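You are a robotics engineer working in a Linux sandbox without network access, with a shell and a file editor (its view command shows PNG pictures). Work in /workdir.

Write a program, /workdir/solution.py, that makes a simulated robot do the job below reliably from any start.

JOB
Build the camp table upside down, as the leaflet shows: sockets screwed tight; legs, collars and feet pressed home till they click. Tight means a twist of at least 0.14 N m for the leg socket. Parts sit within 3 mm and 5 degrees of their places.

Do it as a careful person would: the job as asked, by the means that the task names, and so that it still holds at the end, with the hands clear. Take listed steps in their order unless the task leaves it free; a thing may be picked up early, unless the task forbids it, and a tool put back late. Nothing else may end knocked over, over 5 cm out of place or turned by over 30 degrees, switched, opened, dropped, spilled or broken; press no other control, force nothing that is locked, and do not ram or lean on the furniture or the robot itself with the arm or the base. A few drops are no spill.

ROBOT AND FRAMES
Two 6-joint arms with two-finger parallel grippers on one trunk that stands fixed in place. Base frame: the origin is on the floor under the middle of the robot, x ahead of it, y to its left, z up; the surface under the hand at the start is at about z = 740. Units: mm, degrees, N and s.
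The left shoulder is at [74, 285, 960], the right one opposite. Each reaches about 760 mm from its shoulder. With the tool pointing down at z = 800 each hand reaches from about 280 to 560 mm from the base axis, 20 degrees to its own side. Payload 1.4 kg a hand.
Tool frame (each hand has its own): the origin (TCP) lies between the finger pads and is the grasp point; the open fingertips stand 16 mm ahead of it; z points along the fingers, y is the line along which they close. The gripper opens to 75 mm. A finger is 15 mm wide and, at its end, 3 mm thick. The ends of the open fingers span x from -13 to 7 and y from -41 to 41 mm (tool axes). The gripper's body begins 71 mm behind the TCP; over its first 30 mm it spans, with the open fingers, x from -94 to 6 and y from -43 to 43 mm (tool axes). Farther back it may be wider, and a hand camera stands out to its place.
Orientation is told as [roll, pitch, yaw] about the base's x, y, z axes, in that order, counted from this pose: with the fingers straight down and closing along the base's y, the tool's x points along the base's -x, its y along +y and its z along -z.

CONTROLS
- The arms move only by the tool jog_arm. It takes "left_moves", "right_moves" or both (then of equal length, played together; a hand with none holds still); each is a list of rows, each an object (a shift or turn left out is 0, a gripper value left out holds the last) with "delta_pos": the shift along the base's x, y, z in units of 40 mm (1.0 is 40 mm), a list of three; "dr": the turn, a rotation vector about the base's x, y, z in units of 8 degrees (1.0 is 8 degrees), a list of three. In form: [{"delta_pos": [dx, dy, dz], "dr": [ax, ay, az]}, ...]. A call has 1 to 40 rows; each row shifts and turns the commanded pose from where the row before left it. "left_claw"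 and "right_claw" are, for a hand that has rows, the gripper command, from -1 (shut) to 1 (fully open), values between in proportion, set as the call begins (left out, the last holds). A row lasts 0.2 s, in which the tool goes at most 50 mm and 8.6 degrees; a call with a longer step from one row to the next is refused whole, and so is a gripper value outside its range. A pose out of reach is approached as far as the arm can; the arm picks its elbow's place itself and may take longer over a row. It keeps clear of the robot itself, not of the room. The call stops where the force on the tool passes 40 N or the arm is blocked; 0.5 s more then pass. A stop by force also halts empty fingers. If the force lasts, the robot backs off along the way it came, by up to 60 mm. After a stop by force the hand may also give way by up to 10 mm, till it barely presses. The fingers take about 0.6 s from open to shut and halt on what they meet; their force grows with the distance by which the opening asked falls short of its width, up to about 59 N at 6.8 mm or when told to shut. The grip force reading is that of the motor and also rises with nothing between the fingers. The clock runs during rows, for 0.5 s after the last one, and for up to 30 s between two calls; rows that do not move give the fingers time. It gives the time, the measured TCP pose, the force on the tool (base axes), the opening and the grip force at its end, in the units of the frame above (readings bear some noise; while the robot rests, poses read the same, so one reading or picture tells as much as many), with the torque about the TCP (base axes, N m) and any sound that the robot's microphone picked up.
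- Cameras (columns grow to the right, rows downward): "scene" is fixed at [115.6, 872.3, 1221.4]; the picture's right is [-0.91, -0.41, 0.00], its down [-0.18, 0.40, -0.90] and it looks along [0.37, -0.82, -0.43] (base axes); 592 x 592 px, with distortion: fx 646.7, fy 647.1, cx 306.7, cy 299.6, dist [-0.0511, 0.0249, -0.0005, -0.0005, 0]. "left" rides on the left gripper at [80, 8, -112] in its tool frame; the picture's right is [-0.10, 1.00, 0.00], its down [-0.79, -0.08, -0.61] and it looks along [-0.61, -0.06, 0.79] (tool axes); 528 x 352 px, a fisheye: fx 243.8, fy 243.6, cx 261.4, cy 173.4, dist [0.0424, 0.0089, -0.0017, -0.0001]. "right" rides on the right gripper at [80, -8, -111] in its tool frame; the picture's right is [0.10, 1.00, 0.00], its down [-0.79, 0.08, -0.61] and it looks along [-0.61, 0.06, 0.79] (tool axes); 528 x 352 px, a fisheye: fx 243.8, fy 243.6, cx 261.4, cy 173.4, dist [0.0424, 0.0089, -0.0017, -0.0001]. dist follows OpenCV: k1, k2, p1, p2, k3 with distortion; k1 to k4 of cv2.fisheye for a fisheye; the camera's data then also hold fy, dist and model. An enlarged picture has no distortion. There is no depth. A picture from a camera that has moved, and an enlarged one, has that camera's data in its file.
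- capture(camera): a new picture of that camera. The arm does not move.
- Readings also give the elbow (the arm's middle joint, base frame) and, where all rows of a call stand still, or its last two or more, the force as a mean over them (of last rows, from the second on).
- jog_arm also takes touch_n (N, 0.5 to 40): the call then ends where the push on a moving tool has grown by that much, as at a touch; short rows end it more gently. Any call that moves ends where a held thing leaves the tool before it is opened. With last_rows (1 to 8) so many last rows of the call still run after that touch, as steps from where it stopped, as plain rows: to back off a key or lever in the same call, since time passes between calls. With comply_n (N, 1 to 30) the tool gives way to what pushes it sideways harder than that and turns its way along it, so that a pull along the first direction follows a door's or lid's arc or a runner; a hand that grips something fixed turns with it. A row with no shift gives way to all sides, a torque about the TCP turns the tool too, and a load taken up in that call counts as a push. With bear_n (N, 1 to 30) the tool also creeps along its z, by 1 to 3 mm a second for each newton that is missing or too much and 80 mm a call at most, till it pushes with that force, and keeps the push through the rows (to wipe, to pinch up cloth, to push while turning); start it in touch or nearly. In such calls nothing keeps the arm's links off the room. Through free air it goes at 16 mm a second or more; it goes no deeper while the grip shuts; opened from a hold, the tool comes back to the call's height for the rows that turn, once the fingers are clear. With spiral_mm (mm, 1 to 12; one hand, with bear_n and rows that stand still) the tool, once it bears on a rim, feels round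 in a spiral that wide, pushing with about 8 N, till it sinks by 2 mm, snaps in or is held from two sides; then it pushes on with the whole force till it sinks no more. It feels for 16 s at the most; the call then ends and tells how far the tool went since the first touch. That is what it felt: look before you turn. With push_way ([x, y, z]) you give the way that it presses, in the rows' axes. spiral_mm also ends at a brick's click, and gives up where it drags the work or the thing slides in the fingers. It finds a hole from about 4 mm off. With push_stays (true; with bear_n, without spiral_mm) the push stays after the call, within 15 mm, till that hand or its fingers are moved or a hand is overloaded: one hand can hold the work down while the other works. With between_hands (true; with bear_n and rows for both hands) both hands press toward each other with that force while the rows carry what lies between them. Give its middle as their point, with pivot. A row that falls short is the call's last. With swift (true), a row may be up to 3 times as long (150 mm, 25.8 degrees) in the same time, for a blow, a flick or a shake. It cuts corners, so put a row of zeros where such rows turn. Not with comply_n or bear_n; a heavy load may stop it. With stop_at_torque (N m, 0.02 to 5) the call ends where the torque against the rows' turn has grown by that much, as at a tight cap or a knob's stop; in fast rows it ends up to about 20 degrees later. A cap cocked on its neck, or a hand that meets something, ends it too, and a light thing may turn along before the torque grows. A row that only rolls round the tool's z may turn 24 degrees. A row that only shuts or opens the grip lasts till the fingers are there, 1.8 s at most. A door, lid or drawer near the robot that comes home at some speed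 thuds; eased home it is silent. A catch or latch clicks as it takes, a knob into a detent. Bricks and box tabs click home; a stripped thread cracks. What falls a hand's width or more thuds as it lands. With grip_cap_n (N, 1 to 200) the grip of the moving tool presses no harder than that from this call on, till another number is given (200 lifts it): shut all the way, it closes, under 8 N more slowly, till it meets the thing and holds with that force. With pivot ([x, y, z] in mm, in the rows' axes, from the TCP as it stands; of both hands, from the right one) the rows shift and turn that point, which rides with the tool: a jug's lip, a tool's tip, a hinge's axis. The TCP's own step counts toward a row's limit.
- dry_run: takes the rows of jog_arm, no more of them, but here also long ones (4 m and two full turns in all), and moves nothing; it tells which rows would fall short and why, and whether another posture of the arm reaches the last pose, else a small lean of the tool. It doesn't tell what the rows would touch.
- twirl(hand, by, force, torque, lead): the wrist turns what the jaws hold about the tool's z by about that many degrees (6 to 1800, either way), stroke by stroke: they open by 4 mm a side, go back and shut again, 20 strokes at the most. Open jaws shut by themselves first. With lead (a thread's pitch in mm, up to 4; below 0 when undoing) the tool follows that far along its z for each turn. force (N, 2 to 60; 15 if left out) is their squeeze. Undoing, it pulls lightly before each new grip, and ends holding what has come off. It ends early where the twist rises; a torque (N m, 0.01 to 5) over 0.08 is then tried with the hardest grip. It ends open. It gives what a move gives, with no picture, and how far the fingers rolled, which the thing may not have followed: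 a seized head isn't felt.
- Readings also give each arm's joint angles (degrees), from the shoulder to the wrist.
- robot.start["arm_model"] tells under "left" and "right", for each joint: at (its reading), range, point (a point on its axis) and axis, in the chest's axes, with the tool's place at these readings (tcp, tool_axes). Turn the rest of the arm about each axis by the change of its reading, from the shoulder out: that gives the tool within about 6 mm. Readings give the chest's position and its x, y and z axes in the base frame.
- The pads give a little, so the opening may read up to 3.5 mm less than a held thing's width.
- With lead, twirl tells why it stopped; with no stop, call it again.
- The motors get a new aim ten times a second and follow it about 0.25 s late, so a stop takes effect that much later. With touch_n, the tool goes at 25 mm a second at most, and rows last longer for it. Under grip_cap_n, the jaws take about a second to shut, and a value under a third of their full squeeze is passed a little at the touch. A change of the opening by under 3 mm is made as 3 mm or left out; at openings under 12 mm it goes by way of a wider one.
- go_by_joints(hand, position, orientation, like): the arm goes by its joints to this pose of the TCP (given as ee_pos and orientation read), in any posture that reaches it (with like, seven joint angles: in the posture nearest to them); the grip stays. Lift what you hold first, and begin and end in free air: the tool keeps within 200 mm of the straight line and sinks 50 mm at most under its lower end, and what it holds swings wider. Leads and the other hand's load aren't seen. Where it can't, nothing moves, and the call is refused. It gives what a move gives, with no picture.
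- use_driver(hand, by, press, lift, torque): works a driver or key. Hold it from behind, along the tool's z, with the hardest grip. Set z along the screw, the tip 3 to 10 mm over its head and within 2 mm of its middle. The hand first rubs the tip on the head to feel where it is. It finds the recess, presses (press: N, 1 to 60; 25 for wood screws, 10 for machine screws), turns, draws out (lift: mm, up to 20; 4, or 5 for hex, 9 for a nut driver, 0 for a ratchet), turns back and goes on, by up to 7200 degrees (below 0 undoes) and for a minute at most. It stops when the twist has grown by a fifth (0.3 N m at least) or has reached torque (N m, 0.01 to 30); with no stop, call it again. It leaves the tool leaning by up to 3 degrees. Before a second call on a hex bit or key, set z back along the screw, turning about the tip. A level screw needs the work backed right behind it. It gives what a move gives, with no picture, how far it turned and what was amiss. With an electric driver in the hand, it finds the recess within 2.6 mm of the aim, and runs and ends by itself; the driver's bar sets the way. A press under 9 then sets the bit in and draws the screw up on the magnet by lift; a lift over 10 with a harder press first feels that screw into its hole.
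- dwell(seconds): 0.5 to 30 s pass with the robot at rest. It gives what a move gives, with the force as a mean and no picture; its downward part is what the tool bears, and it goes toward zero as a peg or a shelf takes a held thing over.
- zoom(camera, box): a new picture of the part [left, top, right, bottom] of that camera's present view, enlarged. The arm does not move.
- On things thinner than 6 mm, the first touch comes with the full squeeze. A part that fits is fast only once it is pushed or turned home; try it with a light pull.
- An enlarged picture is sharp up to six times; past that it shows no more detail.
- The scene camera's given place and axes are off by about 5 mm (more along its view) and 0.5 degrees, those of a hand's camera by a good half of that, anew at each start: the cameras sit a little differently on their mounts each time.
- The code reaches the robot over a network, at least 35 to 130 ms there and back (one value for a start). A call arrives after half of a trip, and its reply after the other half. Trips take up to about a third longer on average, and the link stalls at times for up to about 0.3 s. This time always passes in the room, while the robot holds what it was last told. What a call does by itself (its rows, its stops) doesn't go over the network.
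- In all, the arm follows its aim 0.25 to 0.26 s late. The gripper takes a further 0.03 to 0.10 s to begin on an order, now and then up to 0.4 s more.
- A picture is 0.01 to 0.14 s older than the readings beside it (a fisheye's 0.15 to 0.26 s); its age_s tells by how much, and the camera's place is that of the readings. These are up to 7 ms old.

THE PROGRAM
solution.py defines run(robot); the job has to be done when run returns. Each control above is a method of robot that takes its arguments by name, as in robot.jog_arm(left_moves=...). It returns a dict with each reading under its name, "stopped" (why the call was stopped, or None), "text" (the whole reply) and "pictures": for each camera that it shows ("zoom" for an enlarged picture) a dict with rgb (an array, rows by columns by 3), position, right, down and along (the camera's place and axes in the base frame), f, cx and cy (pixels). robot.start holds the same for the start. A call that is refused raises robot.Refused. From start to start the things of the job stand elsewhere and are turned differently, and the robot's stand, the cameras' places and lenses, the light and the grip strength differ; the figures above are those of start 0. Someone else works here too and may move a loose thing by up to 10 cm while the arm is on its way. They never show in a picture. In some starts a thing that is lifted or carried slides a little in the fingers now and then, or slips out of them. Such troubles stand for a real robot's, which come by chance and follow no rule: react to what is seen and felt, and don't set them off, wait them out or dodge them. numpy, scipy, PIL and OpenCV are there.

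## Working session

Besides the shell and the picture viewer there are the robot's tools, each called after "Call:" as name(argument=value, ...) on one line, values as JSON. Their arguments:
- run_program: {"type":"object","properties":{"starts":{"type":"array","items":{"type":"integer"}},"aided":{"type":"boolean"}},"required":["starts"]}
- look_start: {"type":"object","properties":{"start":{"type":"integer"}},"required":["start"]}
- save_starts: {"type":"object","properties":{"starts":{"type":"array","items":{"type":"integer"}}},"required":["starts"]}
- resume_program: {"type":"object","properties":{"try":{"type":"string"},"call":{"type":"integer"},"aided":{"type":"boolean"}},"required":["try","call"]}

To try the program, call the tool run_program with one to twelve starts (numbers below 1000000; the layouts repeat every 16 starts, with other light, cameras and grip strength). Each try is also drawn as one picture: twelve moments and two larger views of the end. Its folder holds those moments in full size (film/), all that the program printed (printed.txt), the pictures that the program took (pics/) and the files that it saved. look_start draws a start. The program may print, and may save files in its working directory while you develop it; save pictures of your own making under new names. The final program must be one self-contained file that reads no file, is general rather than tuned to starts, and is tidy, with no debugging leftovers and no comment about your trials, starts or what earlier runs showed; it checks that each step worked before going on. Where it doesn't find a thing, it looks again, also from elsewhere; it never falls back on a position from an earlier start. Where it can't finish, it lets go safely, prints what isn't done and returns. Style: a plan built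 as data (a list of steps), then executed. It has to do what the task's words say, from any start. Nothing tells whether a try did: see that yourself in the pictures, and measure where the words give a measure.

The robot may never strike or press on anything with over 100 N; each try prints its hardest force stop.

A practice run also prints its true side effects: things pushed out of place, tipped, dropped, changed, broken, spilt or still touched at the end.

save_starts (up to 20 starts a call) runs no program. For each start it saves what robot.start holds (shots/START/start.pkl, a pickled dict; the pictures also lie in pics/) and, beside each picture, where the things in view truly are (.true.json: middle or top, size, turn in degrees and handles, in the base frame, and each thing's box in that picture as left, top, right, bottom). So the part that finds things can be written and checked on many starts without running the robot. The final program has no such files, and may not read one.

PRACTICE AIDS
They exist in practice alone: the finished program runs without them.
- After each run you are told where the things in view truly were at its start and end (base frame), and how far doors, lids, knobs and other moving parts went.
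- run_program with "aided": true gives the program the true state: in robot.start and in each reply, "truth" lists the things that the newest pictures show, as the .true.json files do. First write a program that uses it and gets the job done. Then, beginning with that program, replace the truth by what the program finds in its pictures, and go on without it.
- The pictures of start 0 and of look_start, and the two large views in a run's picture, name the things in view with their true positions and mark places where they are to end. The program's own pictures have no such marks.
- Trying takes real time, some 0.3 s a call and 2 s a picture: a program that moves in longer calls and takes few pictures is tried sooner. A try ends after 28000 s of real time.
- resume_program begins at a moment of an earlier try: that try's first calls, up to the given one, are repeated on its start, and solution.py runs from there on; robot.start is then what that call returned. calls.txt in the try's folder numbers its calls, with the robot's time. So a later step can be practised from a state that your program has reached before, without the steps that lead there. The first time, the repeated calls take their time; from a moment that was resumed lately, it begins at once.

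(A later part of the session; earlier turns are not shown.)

```bash
cd /workdir && wc -l src/*.py && cat src/i_skills.py
```

```text
   203 src/a_geo.py
   146 src/b_shapes.py
   391 src/c_vision.py
   174 src/d_belief.py
   246 src/e_arm.py
   232 src/f_world.py
   418 src/g_plan.py
   147 src/h_find.py
   562 src/i_skills.py
  2519 total
# ---------------------------------------------------------------- the work

THREAD, FIRM_TWIST = 1080.0, 0.45
HANDY_RANGE = (335.0, 560.0)
ATTEMPTS = 6


@dataclass(frozen=True)
class Step:
    kind: str
    slot: int
    action: str


class Builder:
    def __init__(self, robot):
        pictures = robot.start["pictures"]
        seats = {hand: inverse(read_pose(robot.start, hand)) @ camera_pose(pictures[hand]) for hand in HANDS}
        self.link, self.belief = Link(robot), Belief(seats)
        self.arms = {hand: Arm(self.link, hand, self.belief) for hand in HANDS}
        self.world = World(self.belief, self.arms)
        self.last_seen, self.surveyed, self.clicks_counted = None, [], 0

    # ---- getting about

    def other(self, arm):
        return self.arms["left" if arm.hand == "right" else "right"]

    def nearer_arm(self, point):
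        return self.arms["left" if point[1] > 60 else "right"]

    def travel(self, arm, joints):
        if not self.attempt(self.park, self.other(arm)):
            self.park(arm)
            self.park(self.other(arm))
        self.drive(arm, joints)

    def drive(self, arm, joints):
        part = self.world.held(arm.hand)
        for margin in (18, 12, 7):
            path = find_path(self.world, arm.hand, joints, arm.width, part and (part.kind, part.local), margin)
            if path is not None:
                return arm.follow(path, 2 * margin)
        raise Setback(f"no clear path for the {arm.hand} arm")

    def park(self, arm, postures=PARKED):
        if norm(arm.joints - postures[arm.hand]) > 8:
            self.drive(arm, postures[arm.hand])

    def back_off(self, arm):
        arm.aim, arm.grasp = arm.reading, None
        arm.slide(self.world.standoff(arm.hand, arm.tool))

    # ---- looking

    def look(self, arm, view=None):
        """Corrects the belief from a picture, a wide one unless given, allowing for the top having been pushed."""
        view, belief = view or arm.capture(), self.belief
        state, covariance = belief.state.copy(), belief.covariance.copy()
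        self.world.mask(view)
        for pushed in (0, 5, 15, 15):
            belief.loosen("top", pushed * np.array([0.3, 1, 1]))
            if belief.observe(view, arm.hand, arm.joints):
                return view
            if pushed == 15 and (top := find_top([view], BOARD_HEIGHT)) is not None:
                belief.state[belief.slots["top"]] = top[:3]
        belief.state, belief.covariance = state, covariance
        return view

    def watch(self, arm):
        """Has the other hand see where this one has pushed the top; returns how far it was turned clockwise."""
        watcher, before = self.other(arm), self.belief.value("top")[0]
        self.belief.loosen("top", [1.5, 3, 3])
        self.look(watcher, watcher.zoom(carry(self.belief.top, block((*-TOP_HALF, 0), (*TOP_HALF, 0)))))
        return before - self.belief.value("top")[0]

    def lookouts(self, arm, targets, distance, count, eyes=(), skip=(), beside=None):
        """Takes a hand's camera to several views of some points and yields each wide picture."""
        eyes = list(eyes)
        for _ in range(count):
            for joints in viewpoints(self.world, arm.hand, targets, distance, eyes, skip, beside)[:3]:
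                try:
                    (self.drive if beside else self.travel)(arm, joints)
                except Setback:
                    continue
                view = self.look(arm)
                eyes.append(view.frame[:3, 3])
                yield view
                break

    def close_up(self, arm, points, skip):
        view = arm.zoom(points)
        self.world.mask(view, skip, view.distance(np.mean(points, 0)) + 5)
        return view

    def get_bearings(self):
        """Finds the top, and calibrates both arms and their cameras against it."""
        scene = self.link.call("capture", camera="scene")["pictures"]["scene"]
        views = [View(scene, camera_pose(scene))] + [arm.capture() for arm in self.arms.values()]
        for arm in self.arms.values():
            if find_top(views, BOARD_HEIGHT) is None:
                arm.follow([WATCHING[arm.hand]], 20)
                views.append(arm.capture())
        if (top := find_top(views, BOARD_HEIGHT)) is None:
            raise Setback("the table top can't be found")
        self.belief.begin(top)
        for hand, arm in self.arms.items():
            middle = self.belief.top[:3, 3] + (0, -60 * SIDE[hand], 0)
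            fits = [arm.find_fingers() for _ in self.lookouts(arm, [middle], 260, 4)]
            if not any(fit.quality > 0.45 for fit in fits):
                raise Setback(f"the {hand} fingers don't stand out in the pictures")
            self.belief.eyes[hand] = inverse(max(fits, key=lambda fit: fit.quality).frame) @ self.belief.seats[hand]
        if norm((self.belief.top - self.belief.board)[:3, 3]) > 12:
            raise Setback("the pictures of the board and the top don't agree")

    def missing(self, kinds):
        return [kind for kind in kinds if sum(part.kind == kind for part in self.world.parts) < STOCK[kind]]

    def inspect(self, arm, view, doubts, first=()):
        """Notes the missing parts that a wide picture shows clearly or bears out; adds what may be one to the doubts."""
        world = self.world
        for point, kinds in [*first, *suspects(world, view)][:24]:
            if not self.missing(kinds) or world.room(balls(point, 0)) < 5:
                continue
            close = view if SHAPES[kinds[0]].long else self.close_up(arm, point + block((-44, -44, -12), (44, 44, 20)), ())
            kind, fit = identify(world, close, point, kinds)
            seen = Sighting(kind, fit, shown(close, kind, fit.frame), view.frame[:3, 3])
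            overlaps = world.room(np.vstack([carry_balls(fit.frame, part_balls(kind)), balls(seen.middle, 3)])) < -3
            if overlaps or not self.missing([kind]):
                continue
            backers = [other for other in doubts if seen.bears_out(other)]
            if seen.clear or backers:
                world.parts.append(Part(kind))
                world.put(world.parts[-1], max(seen, *backers, seen, key=lambda one: one.fit.quality * one.share).fit.frame)
            elif fit.quality > 0.45:
                doubts.append(seen)

    def survey(self, kinds):
        """Looks over the table, and again at whatever was in doubt, until all parts of these kinds are known."""
        def look_at(target, eyes=(), first=()):
            eyes = [*eyes, *(eye for place, eye in self.surveyed if norm(place - target) < 50)]
            for arm in (self.nearer_arm(target), self.other(self.nearer_arm(target))):
                for view in self.lookouts(arm, [target], 220, 1, eyes) if self.missing(kinds) else ():
                    self.surveyed.append((target, view.frame[:3, 3]))
                    return self.inspect(arm, view, doubts, first)

        rounds, doubts, checked = [list(carry(self.belief.board, np.c_[some, np.zeros(len(some))])) for some in SURVEY], [], []
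        if self.last_seen is not None:
            near, self.last_seen = np.r_[self.last_seen[:2], BOARD_HEIGHT], None
            places = sorted(sum(rounds, [near]), key=lambda place: norm(place - near))
            rounds = [places[:1], places[1:4], places[4:9], places[9:]]
        for places in rounds:
            for place in places:
                look_at(place)
            for _ in range(4):
                unsure = [one for one in doubts if self.world.room(balls(one.middle, 0)) > 5 and self.missing(LOOKALIKES[one.kind])
                          and sum(norm(one.middle - place) < 25 for place in checked) < 1 + (one.fit.quality > 0.7)]
                if unsure:
                    best = max(unsure, key=lambda one: one.fit.quality * (1 + one.share))
                    checked.append(best.middle)
                    eyes = [one.eye for one in doubts if norm(one.middle - best.middle) < 25]
                    look_at(best.middle, eyes, [(best.middle, LOOKALIKES[best.kind])])

    def remeasure(self, arm, part):
        """Measures a part again from where the camera is; returns whether it was seen well."""
        world, shape = self.world, SHAPES[part.kind]
        around = carry(world.frame(part), shape.vertices[::12])
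        around = np.vstack([around + step for step in block((-9, -9, -4), (9, 9, 4 if part.slot is None else 25))])
        view = self.close_up(arm, around, [part] + (part.slot is not None) * world.stack(part))
        fit = refit(world, view, part)
        seen = fit.quality > FAIR_FIT[part.kind] - 0.12 and shown(view, part.kind, fit.frame) > 0.25
        if seen:
            world.put(part, fit.frame)
        return seen

    def confirm(self, arm, part):
        """Makes sure with a hand's camera, from several sides if need be, that a part is in its place; else forgets it."""
        world = self.world
        self.belief.loosen("top", [1, 2, 2])
        here = [self.look(arm)] * int(in_view(carry(inverse(arm.tool), [world.middle(part)]), arm.width)[0])
        views = self.lookouts(arm, [world.middle(part)], 220, 2, [view.frame[:3, 3] for view in here], world.stack(part))
        if not any(self.remeasure(arm, part) for _ in itertools.chain(here, views)):
            self.last_seen = world.middle(part) if self.last_seen is None else self.last_seen
            world.parts.remove(part)
            raise Setback(f"a {part.kind} isn't where it should be")

    def measure_hold(self, arm, part):
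        """Measures how a part sits in the fingers, where it may have slid or swung."""
        shape, tool, before = SHAPES[part.kind], arm.tool, self.world.frame(part)
        view = self.close_up(arm, carry(before, shape.vertices[::12]), [part])
        covariance = doubt([0.3, 3, 0.3], [0.7, 0.3, 0.7], tool[:3, :3]) + doubt(0, [0, 0, 2.5])
        fit = fit_shape([view], shape.pieces, before, covariance, inverse(part.local)[:3, 3])
        self.world.put(part, fit.frame, arm.hand)

    def gauge(self, arm, part, supports):
        """Measures a held part against what it goes on, with the other hand's camera as a second eye.

        Returns the covariance of its least certain opening's place, seen from above.
        """
        world, shape, shots = self.world, SHAPES[part.kind], []

        def shoot(viewer):
            for support in supports:
                if in_view(carry(inverse(viewer.tool), [world.mouth(support)]), viewer.width)[0]:
                    around = world.mouth(support) + block((-20, -20, -20), (20, 20, 45))
                    shots.append((self.close_up(viewer, around, [part, *world.stack(support)]), support))

        mouths = np.array([world.mouth(support) for support in supports])
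        eyes = [carry(arm.tool, EYE[:3, 3])] if in_view(carry(inverse(arm.tool), mouths), arm.width).any() else []
        fit = covariance = None
        for k, wide in enumerate(self.lookouts(self.other(arm), mouths, 230, 4, eyes, [part, *supports], arm)):
            for viewer in [self.other(arm)] + [arm] * (k == 0):
                shoot(viewer)
            views = []
            for view, support in shots:
                found = anchored(view.without(shape.pieces, world.frame(part), 3), SHAPES[support.kind], world.frame(support))
                if found:
                    found.hidden = view.hidden
                    views.append(found)
            guesses = [arm.tool @ spin(EY, swing) @ part.local for swing in ((0, -4, 4, -8, 8) if shape.long else (0,))]
            fit = fit_eyes(views, shape, guesses[0]) if shape.rod else best_fit(views, shape.pieces, guesses, doubt(1.5, 2.5))
            covariance = max((fit.scatter(opening) for opening in shape.openings), key=np.trace)
            repeated = k > 0 and any(angle(eye - mouths.mean(0), wide.frame[:3, 3] - mouths.mean(0)) < 10 for eye in eyes)
            if fit.quality > 0.5 and (np.linalg.eigvalsh(covariance)[-1] < (0.55 + 0.15 * k) ** 2 or repeated):
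                break
            eyes.append(wide.frame[:3, 3])
        if fit is None or fit.quality < 0.45:
            return 3.0 * np.eye(2)
        world.put(part, fit.frame, arm.hand)
        return covariance

    # ---- handling

    def grasp(self, part, move):
        """Comes up to a part, measures it again if it is loose, and closes the fingers on it."""
        arm, grasp, world = self.arms[move.hand], move.grasp, self.world
        arm.grip(grasp.opening)
        standoff = inverse(world.frame(part)) @ world.standoff(arm.hand, world.frame(part) @ move.pick)
        for doubted in (False, True):
            self.travel(arm, self.belief.joints_for(arm.hand, world.frame(part) @ standoff))
            self.look(arm)
            if part.slot is not None or self.remeasure(arm, part) or doubted:
                break
            self.confirm(arm, part)
        tool = world.frame(part) @ move.pick
        joints = self.belief.joints_for(arm.hand, tool)[None]
        if world.gaps(world.obstacles(arm.hand, [part]), arm.hand, joints, grasp.opening) < 0 or joint_room(joints) < 1:
            raise Outdated(f"the {part.kind} needs another grip where it lies now")
        arm.grasp = grasp
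        arm.slide(world.frame(part) @ standoff @ shift(z=14), 2.5)
        arm.slide(tool, 1.5)
        error = (inverse(arm.tool) @ tool)[:3, 3]
        part.refuge = (part.base, part.local, part.slot)
        part.base, part.local = arm.hand, shift(*error * (1, 0, 1)) @ inverse(grasp.frame)
        arm.pinch(SHAPES[part.kind].squeeze)
        return arm

    def hold_of(self, arm, part):
        return [replace(arm.grasp, frame=inverse(part.local))]

    def hover(self, arm, part, stance):
        """Carries a held part to over a stance; returns the tool's pose as a function of the part's height above it."""
        world = self.world
        options = (Stance(world, part, world.frame(stance), supports=stance.supports, force=stance.force, spare=spare,
                          choices=self.hold_of(arm, part)).best(arm.hand) for spare in (0, -2.5))
        tool = next((tool for cost, tool in options if np.isfinite(cost)), None)
        if tool is None:
            raise Setback(f"the {part.kind} can't be put there as it is held")
        local = inverse(world.base(stance.base)) @ tool @ part.local

        def above(height):
            return moved(world.base(stance.base) @ local, height * UP) @ inverse(part.local)

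        self.travel(arm, self.belief.joints_for(arm.hand, above(stance.rise)))
        part.refuge = (stance.base, local, stance.supports[0].slot if stance.supports else None)
        self.look(arm)
        self.measure_hold(arm, part)
        arm.slide(above(stance.rise if stance.supports else 5), 2.5 if stance.supports else 2.0)
        return above

    def place(self, arm, part, stance):
        """Lowers a held part into a stance; returns the tool's pose at which it is all down."""
        above = self.hover(arm, part, stance)
        if not stance.supports:
            arm.lower(above(0), -1)
            return above(0)
        mouth, stop = stance.rise - HOVER, THREAD / 300 if part.kind == "socket" else -1
        for _ in range(3):
            arm.unsquash(SHAPES[part.kind].squeeze)
            axis = part.local[:3, 2]
            covariance = self.gauge(arm, part, stance.supports)
            if angle(axis, part.local[:3, 2]) > 12:
                above = self.hover(arm, part, stance)
                covariance = self.gauge(arm, part, stance.supports)
            arm.slide(above(mouth + 3.5), 1.3)
            mouths = np.array([self.world.mouth(support) for support in stance.supports])
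            if arm.seek(above(mouth), mouths, min(6, 0.45 * (mouth - stop)), covariance):
                part.slot = stance.supports[0].slot
                if arm.lower(above(0), stop) < mouth - min(25, (mouth - stop) / 2):
                    return above(0)
            arm.ease()
            arm.slide(above(stance.rise + 10 * bool(SHAPES[part.kind].rod)), 2.5)
            part.slot = None
            self.belief.loosen("top", [0.7, 2, 2])
        raise Setback(f"the {part.kind} didn't go on")

    def release(self, arm, part, frame):
        """Lets go of a part, which comes to rest at this pose, and backs off."""
        arm.ease()
        arm.grip(arm.grasp.opening)
        self.world.put(part, frame)
        self.back_off(arm)

    def carry_out(self, part, move):
        """Picks a part up and lowers it onto the move's target; returns the arm and the tool's pose there."""
        arm = self.grasp(part, move)
        arm.slide(moved(arm.tool, LIFT * UP))
        return arm, self.place(arm, part, move.target)

    def shift_aside(self, part, move):
        arm, seat = self.carry_out(part, move)
        self.release(arm, part, seat @ part.local)

    def make_room(self, parts):
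        """Gets one of some parts that can't be taken out into the open, or else moves what is in its way."""
        for way, part in itertools.product((rough_move, clearing_move), parts):
            if found := way(self.world, part):
                return self.shift_aside(*found)
        for part in parts:
            self.confirm(self.nearer_arm(self.world.middle(part)), part)
        raise Setback(f"no {parts[0].kind} can be reached")

    def fetch_early(self, plan):
        """Moves the small parts that the frame would shut in to where they stay within reach."""
        for _ in range(4):
            if parts := hemmed_in(self.world, plan):
                if not self.attempt(self.make_room, parts):
                    self.recover()

    def goals(self, part, step):
        frame = self.belief.top @ home(step.kind, step.slot)
        supports = [self.world.fitted(*support) for support in supports_of(step.kind, step.slot)]
        return [Stance(self.world, part, moved(frame, short * UP), supports=supports, force=16 * (step.action == "press"),
                       extra=short / 25) for short in ((0, 20, 40) if step.action == "thread" else (0,))]

    def deliver(self, step):
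        """Starts a part on its seat, regripping and making room as needed; ends holding it there."""
        world, target = self.world, (self.belief.top @ home(step.kind, step.slot))[:3, 3]
        order = {part: norm(world.middle(part) - target) + 200 * world.whim * CHANCE.random() for part in world.parts}
        for _ in range(10):
            if not world.loose(step.kind):
                self.survey([step.kind])
            parts = sorted(world.loose(step.kind), key=lambda part: order.get(part, 0))
            if not parts:
                raise Setback(f"no {step.kind} can be found")
            routes = ((part, route(world, part, self.goals(part, step))) for part in parts)
            part, moves = next(((part, moves) for part, moves in routes if moves), (None, []))
            with contextlib.suppress(Outdated):
                if len(moves) == 1:
                    return part, *self.carry_out(part, moves[0])
                if moves:
                    order[part] = -1
                    self.shift_aside(part, moves[0])
                else:
                    self.make_room(parts)
        raise Setback(f"no grip takes the {step.kind} to its place")

    def left_on(self, step):
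        """The part that an earlier attempt has left on its seat, if any."""
        part = self.world.fitted(step.kind, step.slot)
        if part:
            self.confirm(self.nearer_arm(self.world.middle(part)), part)
        return part

    # ---- fastening

    def bring_in_reach(self, arm, part):
        """Drags the top by the socket on a corner that is hard to reach, where that undoes the turn that tightening gives it."""
        corner = self.world.frame(part)[:3, 3]
        way = np.clip(np.clip(corner[0], *HANDY_RANGE) - corner[0], -55, 55) * EX
        if norm(way) > 15 and np.cross(corner - self.belief.top[:3, 3], way)[2] > 0:
            self.belief.drag_top(corner, arm.drag(way))
            self.look(arm)

    def tighten(self, arm, tools):
        """Turns a socket on with the full grip; returns whether the top turned along or the wrist felt a firm stop."""
        arm.slide(tools(0), 2.0)
        arm.pinch()
        along, twists = [], [0.0]
        for turn in range(8, 37, 4):
            arm.play([arm.pushing(tools(turn), 1.5)])
            twists.append(arm.reply[arm.hand + "_moment"][2])
            along.append(self.watch(arm))
            if tight := along[-1] > 1.5 or sum(along) > 2.3 or min(twists[-2:]) > FIRM_TWIST:
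                break
        arm.play([arm.reading_for(tools(turn))], rest=0)
        arm.grip(arm.grasp.opening)
        return tight

    def screw(self, step):
        """Spins a socket down with fingers that slip once it is seated, then tightens it."""
        world, part, seat = self.world, self.left_on(step), home(step.kind, step.slot)
        if part is None:
            part, arm, _ = self.deliver(step)
            self.bring_in_reach(arm, part)
            self.release(arm, part, self.belief.top @ seat @ shift(z=THREAD / 300))
            self.confirm(self.other(arm), part)
        part.local = seat @ shift(z=max(0.0, THREAD - part.turned) / 300)
        origin = world.frame(part)[:3, 3]
        hand, grasp, spins = longest_stroke(world, part, pose(at=origin))
        arm = self.arms[hand]

        def tools(turns):
            return pose(at=world.frame(part)[:3, 3]) @ spin(UP, spins[0] - turns) @ grasp.frame

        arm.grip(grasp.opening)
        self.travel(arm, self.belief.joints_for(hand, world.standoff(hand, tools(0))))
        self.park(self.other(arm), WATCHING)
        self.look(arm)
        arm.grasp, squeeze, most = grasp, LIGHT_GRIP, part.turned + 2 * THREAD
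        while not part.done:
            if part.turned > most:
                raise Setback("the socket doesn't get tight")
            arm.slide(tools(0), 2.0)
            arm.pinch(squeeze)
            run = np.linspace(0, spins[0] - spins[-1], 2 + int((spins[0] - spins[-1]) / 7.5))
            homeward = np.clip(0.6 * (origin - world.frame(part)[:3, 3]), -4, 4) * (1, 1, 0)
            turned = arm.twist(moved(tools(run), np.outer(run / run[-1], homeward)))
            arm.grip(grasp.opening)
            part.turned += turned
            part.local = seat @ shift(z=max(0.0, THREAD - part.turned) / 300)
            self.watch(arm)
            arm.play(arm.reading_for(tools(run[run < turned + 4][::-1])))
            if part.turned > THREAD + 60:
                part.done, squeeze = self.tighten(arm, tools), min(squeeze + 2, 2 * LIGHT_GRIP)
        self.back_off(arm)

    def press(self, step):
        """Presses a part home, harder and harder till it clicks."""
        part = self.left_on(step)
        if part is None:
            part, arm, seat = self.deliver(step)
        else:
            arm = self.grasp(part, firmest_move(self.world, part))
            seat = arm.tool
        if SHAPES[part.kind].squeeze < FIRM_GRIP:
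            arm.pinch(FIRM_GRIP)
        part.done = self.link.clicks > self.clicks_counted or arm.press(seat, TRAVEL[part.kind])
        self.release(arm, part, self.belief.top @ home(step.kind, step.slot))
        if not part.done:
            raise Setback(f"the {part.kind} didn't click")

    def thread(self, step):
        """Slides a brace down two legs."""
        world, part, seat = self.world, self.left_on(step), home(step.kind, step.slot)

        def stuck():
            return carry(inverse(seat) @ part.local, SHAPES[part.kind].openings)[:, 2].max() > 6

        if part is None or stuck():
            if part is None:
                part, arm, _ = self.deliver(step)
            else:
                arm = self.grasp(part, firmest_move(world, part))
                tool = self.belief.top @ seat @ inverse(part.local)
                if arm.lower(tool, -1) > 6:
                    arm.slide(moved(tool, (TRAVEL[part.kind] + LIFT) * UP), 4.0)
                    part.slot = None
                    self.place(arm, part, self.goals(part, step)[0])
            self.release(arm, part, self.belief.top @ seat)
            self.confirm(self.other(arm), part)
            if stuck():
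                raise Setback(f"the {part.kind} is stuck on the legs")
        part.local, part.done = seat, True

    # ---- the whole job

    def put_away(self, arm, part):
        """Sets a held part down in the handiest place, if need be just as it is held."""
        world, hold, frame = self.world, self.hold_of(arm, part), self.world.frame(part)
        options = list(stages(world, part, world.middle(part), hold))
        options += [Stance(world, part, world.rest(part.kind, moved(frame, spot - world.middle(part))), extra=3, choices=hold)
                    for spot in free_spots(world, part, [world.middle(part)] * 3)]
        stance = min(options, key=lambda stance: stance.best(arm.hand)[0] + world.whim * CHANCE.random())
        self.release(arm, part, self.place(arm, part, stance) @ part.local)

    def free_hand(self, arm):
        """Has a hand let go of what it holds, or see where that has got to if it has slipped out."""
        part = self.world.held(arm.hand)
        arm.ease()
        if part and not arm.holding:
            self.last_seen = self.world.middle(part)
            part.base, part.local, part.slot = part.refuge
            self.release(arm, part, self.world.frame(part))
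            self.confirm(arm, part)
        elif part and part.slot is None:
            self.attempt(arm.slide, moved(arm.tool, 25 * UP))
            self.put_away(arm, part)
        elif part:
            self.release(arm, part, self.world.frame(part))
        elif arm.grasp:
            arm.grip(arm.grasp.opening)
            self.back_off(arm)

    def recover(self):
        """Frees both hands after a setback, and looks for what has gone missing."""
        for arm in list(self.arms.values()) * 4:
            if arm.grasp:
                self.attempt(self.free_hand, arm)
        self.belief.loosen("top", [1.5, 3, 3])
        if self.last_seen is not None:
            self.attempt(self.survey, STOCK)

    def attempt(self, action, *arguments):
        try:
            action(*arguments)
        except Setback as setback:
            print(f"Setback: {setback}.")
            return False
        return True

    def perform(self, step):
        self.clicks_counted = self.link.clicks
        getattr(self, step.action)(step)

    def build(self, plan):
        """Works through the plan, kind by kind; a step that fails is put off and tried another way."""
        for _, steps in itertools.groupby(plan, lambda step: step.kind):
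            waiting = [(step, 0) for step in steps]
            while waiting:
                step, failures = waiting.pop(0)
                if failures == ATTEMPTS:
                    return
                self.world.whim = 0.4 * failures
                if not self.attempt(self.perform, step):
                    waiting.append((step, failures + 1))
                    self.recover()

    def finish(self, plan):
        """Takes the hands out of the way and tells what isn't done."""
        for arm in self.arms.values():
            if not self.world.held(arm.hand):
                self.attempt(self.park, arm)
        undone = [step for step in plan if not getattr(self.world.fitted(step.kind, step.slot), "done", False)]
        print("Not done: " + ", ".join(f"{step.kind} at corner {step.slot}" for step in undone) if undone else "The table is built.")


PLAN = ([Step("socket", slot, "screw") for slot in (1, 0, 2, 3)]
        + [Step("leg", slot, "press") for slot in (1, 0, 3, 2)]
        + [Step("long brace", slot, "thread") for slot in (0, 2)]
        + [Step("short brace", slot, "thread") for slot in (0, 1)]
        + [Step("collar", slot, "press") for slot in (1, 0, 3, 2)]
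        + [Step("foot", slot, "press") for slot in (1, 0, 3, 2)])


def run(robot):
    builder = Builder(robot)
    if any(builder.attempt(builder.get_bearings) for _ in range(3)):
        builder.attempt(builder.survey, STOCK)
        builder.fetch_early(PLAN)
        builder.build(PLAN)
    builder.finish(PLAN)
```

```bash
cd /workdir && cat src/e_arm.py src/f_world.py
```

```text
# ---------------------------------------------------------------- driving an arm and its camera

OPEN, BACK_OFF, MOST_LAG = 75.0, 36.0, 88.0
LIGHT_GRIP, FIRM_GRIP = 9.0, 30.0


def read_pose(reply, hand):
    turn = Rotation.from_euler("xyz", reply[hand + "_orientation"], degrees=True).as_matrix()
    return pose(turn @ np.diag([-1.0, 1.0, -1.0]), reply[hand + "_ee_pos"])


def between(start, end, count):
    twist = twist_between(start, end)
    return [nudged(start, twist * k / count) for k in range(1, count + 1)]


class Link:
    """The robot, its newest readings, and how many clicks it has heard."""

    def __init__(self, robot):
        self.robot, self.reply, self.clicks = robot, robot.start, 0

    def call(self, control, **arguments):
        try:
            reply = getattr(self.robot, control)(**arguments)
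        except self.robot.Refused as refusal:
            raise Setback(f"{control} was refused: {refusal}") from refusal
        self.reply = {**self.reply, **reply}
        self.clicks += bool(re.search("heard:.*(click|snap)", reply["text"]))
        return reply


class Arm:
    """One arm. Its aim is the pose it would read if nothing pushed on it; its tool pose is the true one."""

    def __init__(self, link, hand, belief):
        self.link, self.hand, self.belief = link, hand, belief
        self.lens = link.reply["pictures"][hand]
        self.aim, self.lead, self.grasp = self.reading, np.zeros(6), None

    @property
    def reply(self):
        return self.link.reply

    @property
    def reading(self):
        return read_pose(self.reply, self.hand)

    @property
    def joints(self):
        return backward(self.hand, self.reading)

    @property
    def tool(self):
        return self.belief.tool(self.hand, self.joints)

    @property
    def width(self):
        return self.reply[self.hand + "_grip_width"]

    @property
    def holding(self):
        return 0.68 * self.grasp.width < self.width < self.grasp.width + 3

    def play(self, aims, rest=1, **options):
        """Moves the aim through these poses, a row each; every joint is led by what its friction swallows."""
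        rows, most = [], np.array([8.5, 49]) * (3 if options.get("swift") else 1)
        for aim in aims:
            for step in between(self.aim, aim, 1 + int(max(norm(twist_between(self.aim, aim).reshape(2, 3)) / (most - (0.8, 11))))):
                here, there = backward(self.hand, self.aim), backward(self.hand, step)
                lead = np.clip(self.lead + 6 * (there - here), -JOINT_FRICTION, JOINT_FRICTION)
                twist = (twist_between(self.aim, step) + twist_between(forward(self.hand, there), forward(self.hand, there + lead))
                         - twist_between(forward(self.hand, here), forward(self.hand, here + self.lead)))
                count = 1 + int(max(norm(twist.reshape(2, 3)) / most))
                rows += [{"delta_pos": (twist[3:] / 40 / count).tolist(), "dr": (twist[:3] / 8 / count).tolist()}] * count
                self.aim, self.lead = step, lead
        rows += [{}] * rest
        for first in range(0, len(rows), 40):
            if self.link.call("jog_arm", **{self.hand + "_moves": rows[first:first + 40]}, **options)["stopped"]:
                self.aim, self.lead = self.reading, np.zeros(6)
                raise Stopped(f"the {self.hand} arm was stopped: {self.reply['stopped']}")

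    def settle(self, goal, within):
        """Corrects for friction and sag till the readings show this pose, or backs off if it is held up."""
        wound = np.zeros(6)
        for turn in range(7):
            self.aim = self.reading
            error = twist_between(self.aim, goal)
            if (norm(error.reshape(2, 3)) < np.multiply((0.65, 1), within + 0.6 * max(0, turn - 2))).all():
                return
            stuck = norm(error[3:]) > 2.5 and wound[3:] @ unit(error[3:]) > max(8, 2 * norm(error[3:]))
            if stuck or error[5] < -1 and self.reply[self.hand + "_force"][2] > 6:
                self.play([nudged(self.aim, -wound)])
                self.aim = self.reading
                if norm(error[3:]) > within + 4:
                    raise Setback(f"something is in the {self.hand} hand's way")
                return
            self.play([nudged(self.aim, error * (0.7 if turn else 1))])
            wound += error * (0.7 if turn else 1)

    def follow(self, waypoints, pace):
        """Runs through joint angles, at so many mm a row."""
        aims, here = [], self.joints
        for there in waypoints:
            samples = forward(self.hand, np.linspace(here, there, 21))
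            steps = twist_between(samples[:-1], samples[1:])
            count = 1 + int(20 * max(norm(steps[:, :3]).max() / 7.4, norm(steps[:, 3:]).max() / pace))
            aims += list(forward(self.hand, np.linspace(here, there, count + 1)[1:]))
            here = there
        self.aim = self.reading
        self.play(aims)
        self.settle(aims[-1], 6.0)

    def reading_for(self, tool):
        joints = self.belief.joints_for(self.hand, tool)
        if np.min(joint_room(joints)) < -1:
            raise Setback(f"a pose is out of the {self.hand} arm's reach")
        return forward(self.hand, joints)

    def slide(self, tool, within=None, pace=10.0):
        """Moves the tool straight to a true pose, and settles there if a tolerance is given."""
        goal = self.reading_for(tool)
        twist = twist_between(self.aim, goal)
        self.play(between(self.aim, goal, 1 + int(max(norm(twist[:3]) / 5, norm(twist[3:]) / pace))))
        if within:
            self.settle(goal, within)

    def seek(self, tool, mouths, depth, covariance):
        """Lets the held part feel its way, pressing lightly, into the openings that it touches at this pose.

        It feels farther where its place is less certain. A brace with one eye on is swung about that eye.
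        """
        local, reach = carry(inverse(tool), mouths), np.linalg.cholesky(covariance + 0.6 * np.eye(2)) / 3.3
        bias, sunk = np.zeros(6), np.zeros(len(mouths))
        for k in range(13):
            aside = np.r_[max(0, k - 3) * reach @ RING[19 * k % len(RING)], 0]
            hinge, lever = mouths[sunk.argmax()], mouths[sunk.argmin()] - mouths[sunk.argmax()]
            goal = moved(tool, aside)
            if np.ptp(sunk) > 2.5:
                goal = swung(tool, hinge, np.degrees(2 * np.cross(lever, aside)[2] / (lever @ lever)))
            force = min(0.4 * k, 3.5 if sunk.min() > 2 else 1.6)
            self.play([self.pushing(moved(nudged(goal, bias), -3.5 * UP), force)])
            error, sunk = twist_between(self.tool, goal), (mouths - carry(self.tool, local))[:, 2]
            if sunk.min() > depth:
                self.play([self.reading_for(moved(nudged(tool, bias), -(error[5] + 1) * UP))])
                return True
            bias[:5] += np.clip(0.6 * error[:5], -2, 2) * (sunk.max() < 1.5)
        return False

    def lower(self, tool, until, stride=8.0):
        """Goes gently down to a height above this pose, or till it is held up; returns the height reached."""
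        aimed = self.aim[2, 3] - self.reading[2, 3] + self.tool[2, 3] - tool[2, 3]
        while True:
            height = self.tool[2, 3] - tool[2, 3]
            if height < until + 1 or height - aimed > 7 or aimed < until - 4:
                return height
            aimed -= np.clip(aimed - until + 1, 3, stride)
            self.slide(moved(tool, aimed * UP), pace=4)

    def ease(self):
        """Stops pushing."""
        self.play([self.reading])

    def pushing(self, tool, force, way=-UP):
        """The aim at which the tool, held up at this pose, pushes with a force, as far as it can."""
        joints = backward(self.hand, self.reading_for(tool))
        wound = wind_up(self.hand, joints, force * way)
        return forward(self.hand, joints + wound * min(1, MOST_LAG / max(lag(self.hand, joints, force), 1)))

    def drag(self, by):
        """Slides what the fingers hold along the table, with as much force as that takes; returns how far it went."""
        start = self.tool
        for force in np.arange(0, 6, 0.75):
            if (self.tool - start)[:3, 3] @ unit(by) < norm(by) - 4:
                self.play(between(self.aim, self.pushing(moved(start, by), force, unit(by)), 3 if force else 12))
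        self.ease()
        return (self.tool - start)[:3, 3] * (1, 1, 0)

    def press(self, seat, travel):
        """Pushes down harder and harder, then with a short run-up, till something clicks; returns whether it did."""
        def level(above):
            return moved(seat, UP * (self.tool[2, 3] - seat[2, 3] + above))

        clicks, most = self.link.clicks, min(30, MOST_LAG / lag(self.hand, self.joints, 1))
        with contextlib.suppress(Stopped):
            for force in np.linspace(0, most, 2 + int(most / 3))[1:]:
                if self.link.clicks == clicks:
                    self.play([self.pushing(level(0), force)])
        for run_up in (3, 5, 8, 11, 14):
            if self.link.clicks == clicks and self.holding and run_up + 5 < travel:
                with contextlib.suppress(Stopped):
                    self.ease()
                    self.slide(level(run_up + 3))
                    self.play([self.pushing(moved(seat, -min(2 * run_up, 16) * UP), 0.8 * most)], swift=True)
        return self.link.clicks > clicks

    def grip(self, width, squeeze=200):
        self.play([], rest=3, grip_cap_n=squeeze, **{self.hand + "_claw": float(np.clip(2 * width / OPEN - 1, -1, 1))})

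    def pinch(self, squeeze=200):
        self.grip(0, squeeze)
        if not self.holding:
            raise Setback(f"the {self.hand} fingers didn't close on the part as they should")

    def unsquash(self, squeeze):
        """Eases a light grip that has still pressed something soft out of round."""
        for share in (0.65, 0.4):
            if squeeze < FIRM_GRIP and self.width < self.grasp.width - 2.2:
                self.pinch(share * squeeze)

    def twist(self, tools):
        """Turns clockwise through these poses with fingers that may slip; returns the degrees turned."""
        before = self.tool
        try:
            self.play(self.reading_for(tools))
        except Stopped:
            if "left the tool" not in self.reply["stopped"]:
                raise
        return (10 - twist_between(before, self.tool)[2]) % 360 - 10

    def view(self, picture):
        view = View(picture, self.belief.camera(self.hand, self.joints))
        for vertices in hand_pieces(self.width + 1):
            view.hide(carry(self.tool, vertices), 1.5)
        return view

    def capture(self):
        return self.view(self.link.call("capture", camera=self.hand)["pictures"][self.hand])

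    def zoom(self, points, margin=8):
        """An enlarged picture that shows these points."""
        camera = self.belief.camera(self.hand, self.joints)
        pixels = lens_pixels(self.lens, carry(inverse(camera), points))
        least = max(45, 60 * self.lens["f"] / norm(np.mean(points, 0) - camera[:3, 3]))
        size = np.array(self.lens["rgb"].shape[1::-1])
        half = np.minimum(max(least, np.ptp(pixels, axis=0).max() / 2 + margin), size / 2)
        middle = np.clip((pixels.min(0) + pixels.max(0)) / 2, half, size - half)
        box = [int(value) for value in np.r_[middle - half, middle + half]]
        return self.view(self.link.call("zoom", camera=self.hand, box=box)["pictures"]["zoom"])

    def find_fingers(self):
        """Fits the open fingers in their own camera's picture, starting from its nominal seat."""
        tips = [("dark", vertices) for vertices in finger_pieces(self.width, FINGER[:3])]
        view = self.zoom(carry(self.tool, [(7, side * self.width / 2, z) for side in (-1, 1) for z in (16, -20)]))
        view.frame, view.hidden[:] = self.belief.seats[self.hand], 0
        return fit_shape([view], tips, np.eye(4), doubt(0.1, 3))
# ---------------------------------------------------------------- what stands where

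TRUNK = (np.eye(4), (-100, -440, 800), (170, 440, 880))
ARM_BASES = [(MOUNT[hand] - 80 * UP, MOUNT[hand] + 70 * UP, 55) for hand in HANDS]
PARKED = {hand: np.array([0.0, -15.0, 65.0, 80.0, 90.0, 0.0]) for hand in HANDS}
WATCHING = {hand: backward(hand, pointing(40 * SIDE[hand], 10, MOUNT[hand] + (230, 50, 90))) for hand in HANDS}


@dataclass(eq=False)
class Part:
    """A thing with its pose relative to the board, the top or a hand; the slot is the corner it is on.

    While it is held, its refuge is the base, pose and slot that it may fall back to.
    """
    kind: str
    base: str = "board"
    local: np.ndarray = None
    slot: int = None
    turned: float = 0.0
    done: bool = False
    refuge: tuple = None


def balls(points, radius):
    points = np.reshape(points, (-1, 3))
    return np.c_[points, np.full(len(points), radius)]


def spaced(start, end, step):
    return np.linspace(start, end, 2 + int(np.max(np.abs(np.subtract(end, start))) / step))


@functools.cache
def hand_balls(width):
    """Balls (x, y, z, radius) that cover the fingers, the gripper and its camera, in the tool frame."""
    sections, cover = np.array(FINGER)[::-1], []
    for z in (16, 12, 8, 3, -3, -11, -19, -27, -35, -44, -53, -58, -63):
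        least, front, back = (np.interp(z, sections[:, 0], sections[:, k]) for k in (1, 2, 3))
        step, radius, least = (5, 0, least) if z > -12 else (11, 2, np.interp(z, (-63, -27, -12), (-94, -54, -26)))
        face = np.vstack([spaced((7, 0, z), (least, 0, z), step), spaced((7, front, z), (least, back, z), step)])
        cover += [balls((face + [0, width / 2, 0]) * [1, side, 1], radius) for side in (1, -1)]
    half = max(43, width / 2 + 26) - 7
    for z in (-71, -93):
        cover.append(balls([(x, y, z) for x in spaced(-87, 0, 16) for y in spaced(-half, half, 16)], 11))
    cover.append(balls(spaced((-TOOL_OFFSET, 0, -120), (-TOOL_OFFSET, 0, -190), 25), 36))
    cover.append(balls(spaced((-10, 0, -128), (75, 0, -122), 12), 13))
    cover.append(balls(carry(EYE, [(x, y, z) for x in (-15, 0, 15) for y in (-15, 0, 15) for z in (-5, -18)]), 7))
    return np.vstack(cover)


@functools.cache
def part_balls(kind):
    cover = []
    for start, end, radius in SHAPES[kind].cylinders:
        axis = spaced(start, end, 7)
        thin = radius < 9
        cover.append(balls(axis if thin else axis[:, None] + np.c_[radius * RING[::4], np.zeros(12)], radius * thin))
    return np.vstack(cover)


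def carry_balls(frames, cover):
    centres = cover[:, :3] @ np.swapaxes(frames[..., :3, :3], -1, -2) + frames[..., None, :3, 3]
    return np.concatenate([centres, np.broadcast_to(cover[:, 3:], centres.shape[:-1] + (1,))], -1)


def link_balls(hand, joints):
    """Balls that cover the elbow, the forearm and the wrist."""
    _, points, axes = chain(hand, joints)
    elbow, wrist, cross = (points[..., k, :] for k in (2, 3, 4))
    centres = [elbow + share * (wrist - elbow) for share in np.linspace(0, 1, 6)]
    centres += [cross, cross - 62 * SIDE[hand] * axes[..., 4, :]]
    return np.concatenate([np.stack(centres, -2), np.full(elbow.shape[:-1] + (len(centres), 1), 48.0)], -1)


def bulk_balls(hand, joints, tools):
    """Balls that cover an arm and its gripper, without the fingers."""
    cover = hand_balls(0)
    return np.concatenate([carry_balls(tools, cover[cover[:, 3] > 2]), link_balls(hand, joints)], -2)


def signed_distance(beyond):
    return norm(np.maximum(beyond, 0)) + np.minimum(beyond.max(-1), 0)


class Obstacles:
    """Boxes (frame, low corner, high corner) and cylinders (start, end, radius)."""

    FAR = 25.0

    def __init__(self, boxes, cylinders):
        self.boxes = [(inverse(frame @ shift(*np.add(low, high) / 2)), np.subtract(high, low) / 2)
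                      for frame, low, high in boxes]
        starts, ends, self.radii = (np.array(column, float) for column in zip(*cylinders))
        self.centres, self.axes, self.halves = (starts + ends) / 2, unit(ends - starts), norm(ends - starts) / 2

    def gap(self, covers):
        """The least distance from each set of balls to any obstacle, up to FAR."""
        gaps = np.full(len(covers), self.FAR)
        for first in range(0, len(covers), 64):
            some = covers[first:first + 64].astype(np.float32)
            points, radii = some[..., :3].reshape(-1, 3), some[..., 3].ravel()
            least = np.full(len(points), self.FAR, np.float32)
            for back, half in self.boxes:
                beyond = np.abs(points @ back[:3, :3].T.astype(np.float32) + back[:3, 3].astype(np.float32)) - half
                near = np.flatnonzero(np.maximum(np.maximum(beyond[:, 0], beyond[:, 1]), beyond[:, 2]) < radii + self.FAR)
                least[near] = np.minimum(least[near], signed_distance(beyond[near]) - radii[near])
            reach = np.hypot(self.halves, self.radii) + self.FAR
            rows, k = np.nonzero(cdist(points, self.centres) < reach + radii[:, None])
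            offset = points[rows] - self.centres[k]
            along = np.sum(offset * self.axes[k], -1)
            aside = norm(offset - along[:, None] * self.axes[k])
            distance = signed_distance(np.c_[aside - self.radii[k], np.abs(along) - self.halves[k]]) - radii[rows]
            np.minimum.at(least, rows, distance.astype(np.float32))
            gaps[first:first + 64] = least.reshape(len(some), -1).min(1)
        return gaps


class World:
    """The known things. Whim is how much chance the planner adds to its costs, to try another way after a setback."""

    def __init__(self, belief, arms):
        self.belief, self.arms, self.whim = belief, arms, 0.0
        self.parts = [Part(kind, "board", shift(*cup)) for cup in CUPS for kind in ("cup", "leg")]
        self.parts += [Part("stud", "top", shift(*corner, TOP_THICK), slot) for slot, corner in enumerate(CORNERS)]
        self.parts += [Part(kind, "board", shift(0, y, 7)) for kind, y in CRADLES]

    def base(self, name):
        return self.arms[name].tool if name in HANDS else getattr(self.belief, name)

    def frame(self, part):
        return self.base(part.base) @ part.local

    def mouth(self, part):
        return carry(self.frame(part), SHAPES[part.kind].mouth)

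    def middle(self, part):
        return carry(self.frame(part), SHAPES[part.kind].middle)

    def ground(self, frame, radius=0.0):
        return "top" if self.level(frame[:3, 3], radius) > self.belief.board[2, 3] else "board"

    def put(self, part, frame, hand=None):
        part.base = hand or self.ground(frame)
        part.local = inverse(self.base(part.base)) @ frame

    def without(self, parts):
        world = copy.copy(self)
        world.parts = [part for part in self.parts if part not in parts]
        return world

    def fitted(self, kind, slot):
        return next((part for part in self.parts if (part.kind, part.slot) == (kind, slot)), None)

    def stack(self, part):
        """A part and whatever shares its upright axis."""
        return [other for other in self.parts if norm((self.frame(other) - self.frame(part))[:2, 3]) < 6]

    def level(self, points, radius=0.0):
        """The height of the highest surface within a radius of each point."""
        board, top = self.belief.board, self.belief.top
        on_top, on_board = ((np.abs(carry(inverse(frame), points)[..., :2]) < half + radius).all(-1)
                            for frame, half in ((top, TOP_HALF), (board, BOARD_HALF)))
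        return board[2, 3] + np.where(on_top, TOP_THICK, np.where(on_board, 0, -BOARD_THICK))

    def rest(self, kind, frame, radius=0.0):
        """This pose, raised or lowered until the part touches what is under it."""
        corners = carry(frame, SHAPES[kind].vertices)
        corners = np.vstack([corners, (corners[len(RING):] + corners[:-len(RING)]) / 2])
        return moved(frame, UP * (self.level(corners, radius) - corners[:, 2]).max())

    def room(self, cover):
        """How far some balls are from the nearest known thing."""
        return self.obstacles(surfaces=False).gap(cover[None])[0]

    def loose(self, kind):
        return [part for part in self.parts if part.kind == kind and part.slot is None]

    def held(self, hand):
        return next((part for part in self.parts if part.base == hand), None)

    def mask(self, view, skip=(), within=np.inf):
        """Hides the arms and the known things, as far as they are within a distance of the camera."""
        bodies = [carry(self.belief.board @ LEAFLET[0], block(*LEAFLET[1:]))]
        bodies += [carry(self.frame(part), vertices[::1 + len(vertices) // 16]) for part in self.parts
                   if part not in skip for _, vertices in SHAPES[part.kind].pieces]
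        for arm in self.arms.values():
            bodies += [ball[:3] + block((-35,) * 3, (35,) * 3) for ball in link_balls(arm.hand, arm.joints)[:6]]
            if view.distance(self.belief.camera(arm.hand, arm.joints)[:3, 3]) > 30:
                bodies += [carry(arm.tool, vertices) for vertices in hand_pieces(arm.width) + [CAMERA_BODY]]
        for vertices in bodies:
            if view.distance(vertices.mean(0)) < within:
                view.hide(vertices, 2.5)

    def obstacles(self, hand=None, skip=(), surfaces=True, postures=None):
        """What is in a hand's way now, or once the other arm has taken up one of these postures."""
        board, top = self.belief.board, self.belief.top
        boxes = [TRUNK, (board @ LEAFLET[0], *LEAFLET[1:]), (board, (-900, -900, -500), (900, TABLE_LOW[1] + 10, 900))]
        if surfaces:
            boxes += [(board, (TABLE_LOW[0], -900, -90), (900, 900, -BOARD_THICK)),
                      (board, (*-BOARD_HALF, -20), (*BOARD_HALF, 0)), (top, (*-TOP_HALF, -9), (*TOP_HALF, TOP_THICK))]
        cylinders = [(*carry(self.frame(part), [start, end]), radius) for part in self.parts
                     if part not in skip and part.base != hand for start, end, radius in SHAPES[part.kind].cylinders]
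        cylinders += [(*carry(top, [(x, -100, TOP_THICK), (x, 100, TOP_THICK)]), 3.5) for x in (-43, 43)]
        cylinders += [(*carry(board, [(x, y, 0), (x, y, 14)]), 9) for kind, y in CRADLES
                      for x in (18 - SHAPES[kind].rod, SHAPES[kind].rod - 18)]
        for other in self.arms.values():
            if hand and other.hand != hand:
                joints = postures[other.hand] if postures else other.joints
                points, tool = chain(other.hand, joints)[1], self.belief.tool(other.hand, joints)
                cylinders += [(points[k], points[k + 1] + 40 * unit(points[k + 1] - points[k]), 65) for k in (1, 2, 3)]
                cylinders += [(*carry(tool, [(-44, 0, -200), (-30, 0, 20)]), 100), (*carry(tool, [(0, 0, -120), (115, 0, -120)]), 40)]
        return Obstacles(boxes, cylinders + ARM_BASES)

    def standoff(self, hand, tool):
        """A tool pose drawn back, within reach, till nothing is between the fingers or near their tips."""
        tools = np.array([tool @ shift(z=-back) for back in np.arange(0, 100, 12)])
        tools = tools[:max(1, np.cumprod(joint_room(self.belief.joints_for(hand, tools, 2)) > 1).sum())]
        fingers = hand_balls(0)[hand_balls(0)[:, 3] <= 2]
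        clear = self.obstacles(hand, surfaces=False, postures=PARKED).gap(carry_balls(tools, fingers)) > 8
        least = min(3, len(tools) - 1)
        return tools[least + clear[least:].argmax()]

    def gaps(self, obstacles, hand, joints, width, load=None, spare=0.0):
        """Clearances of an arm in these postures; load is the kind and tool-frame pose of what it holds."""
        cover = hand_balls(round(width))
        cover = cover + np.outer(cover[:, 3] > 0, [0, 0, 0, spare])
        if load:
            cover = np.vstack([cover, carry_balls(load[1], part_balls(load[0]))])
        tools = self.belief.tool(hand, joints)
        return obstacles.gap(np.concatenate([carry_balls(tools, cover), link_balls(hand, joints)], -2))
```

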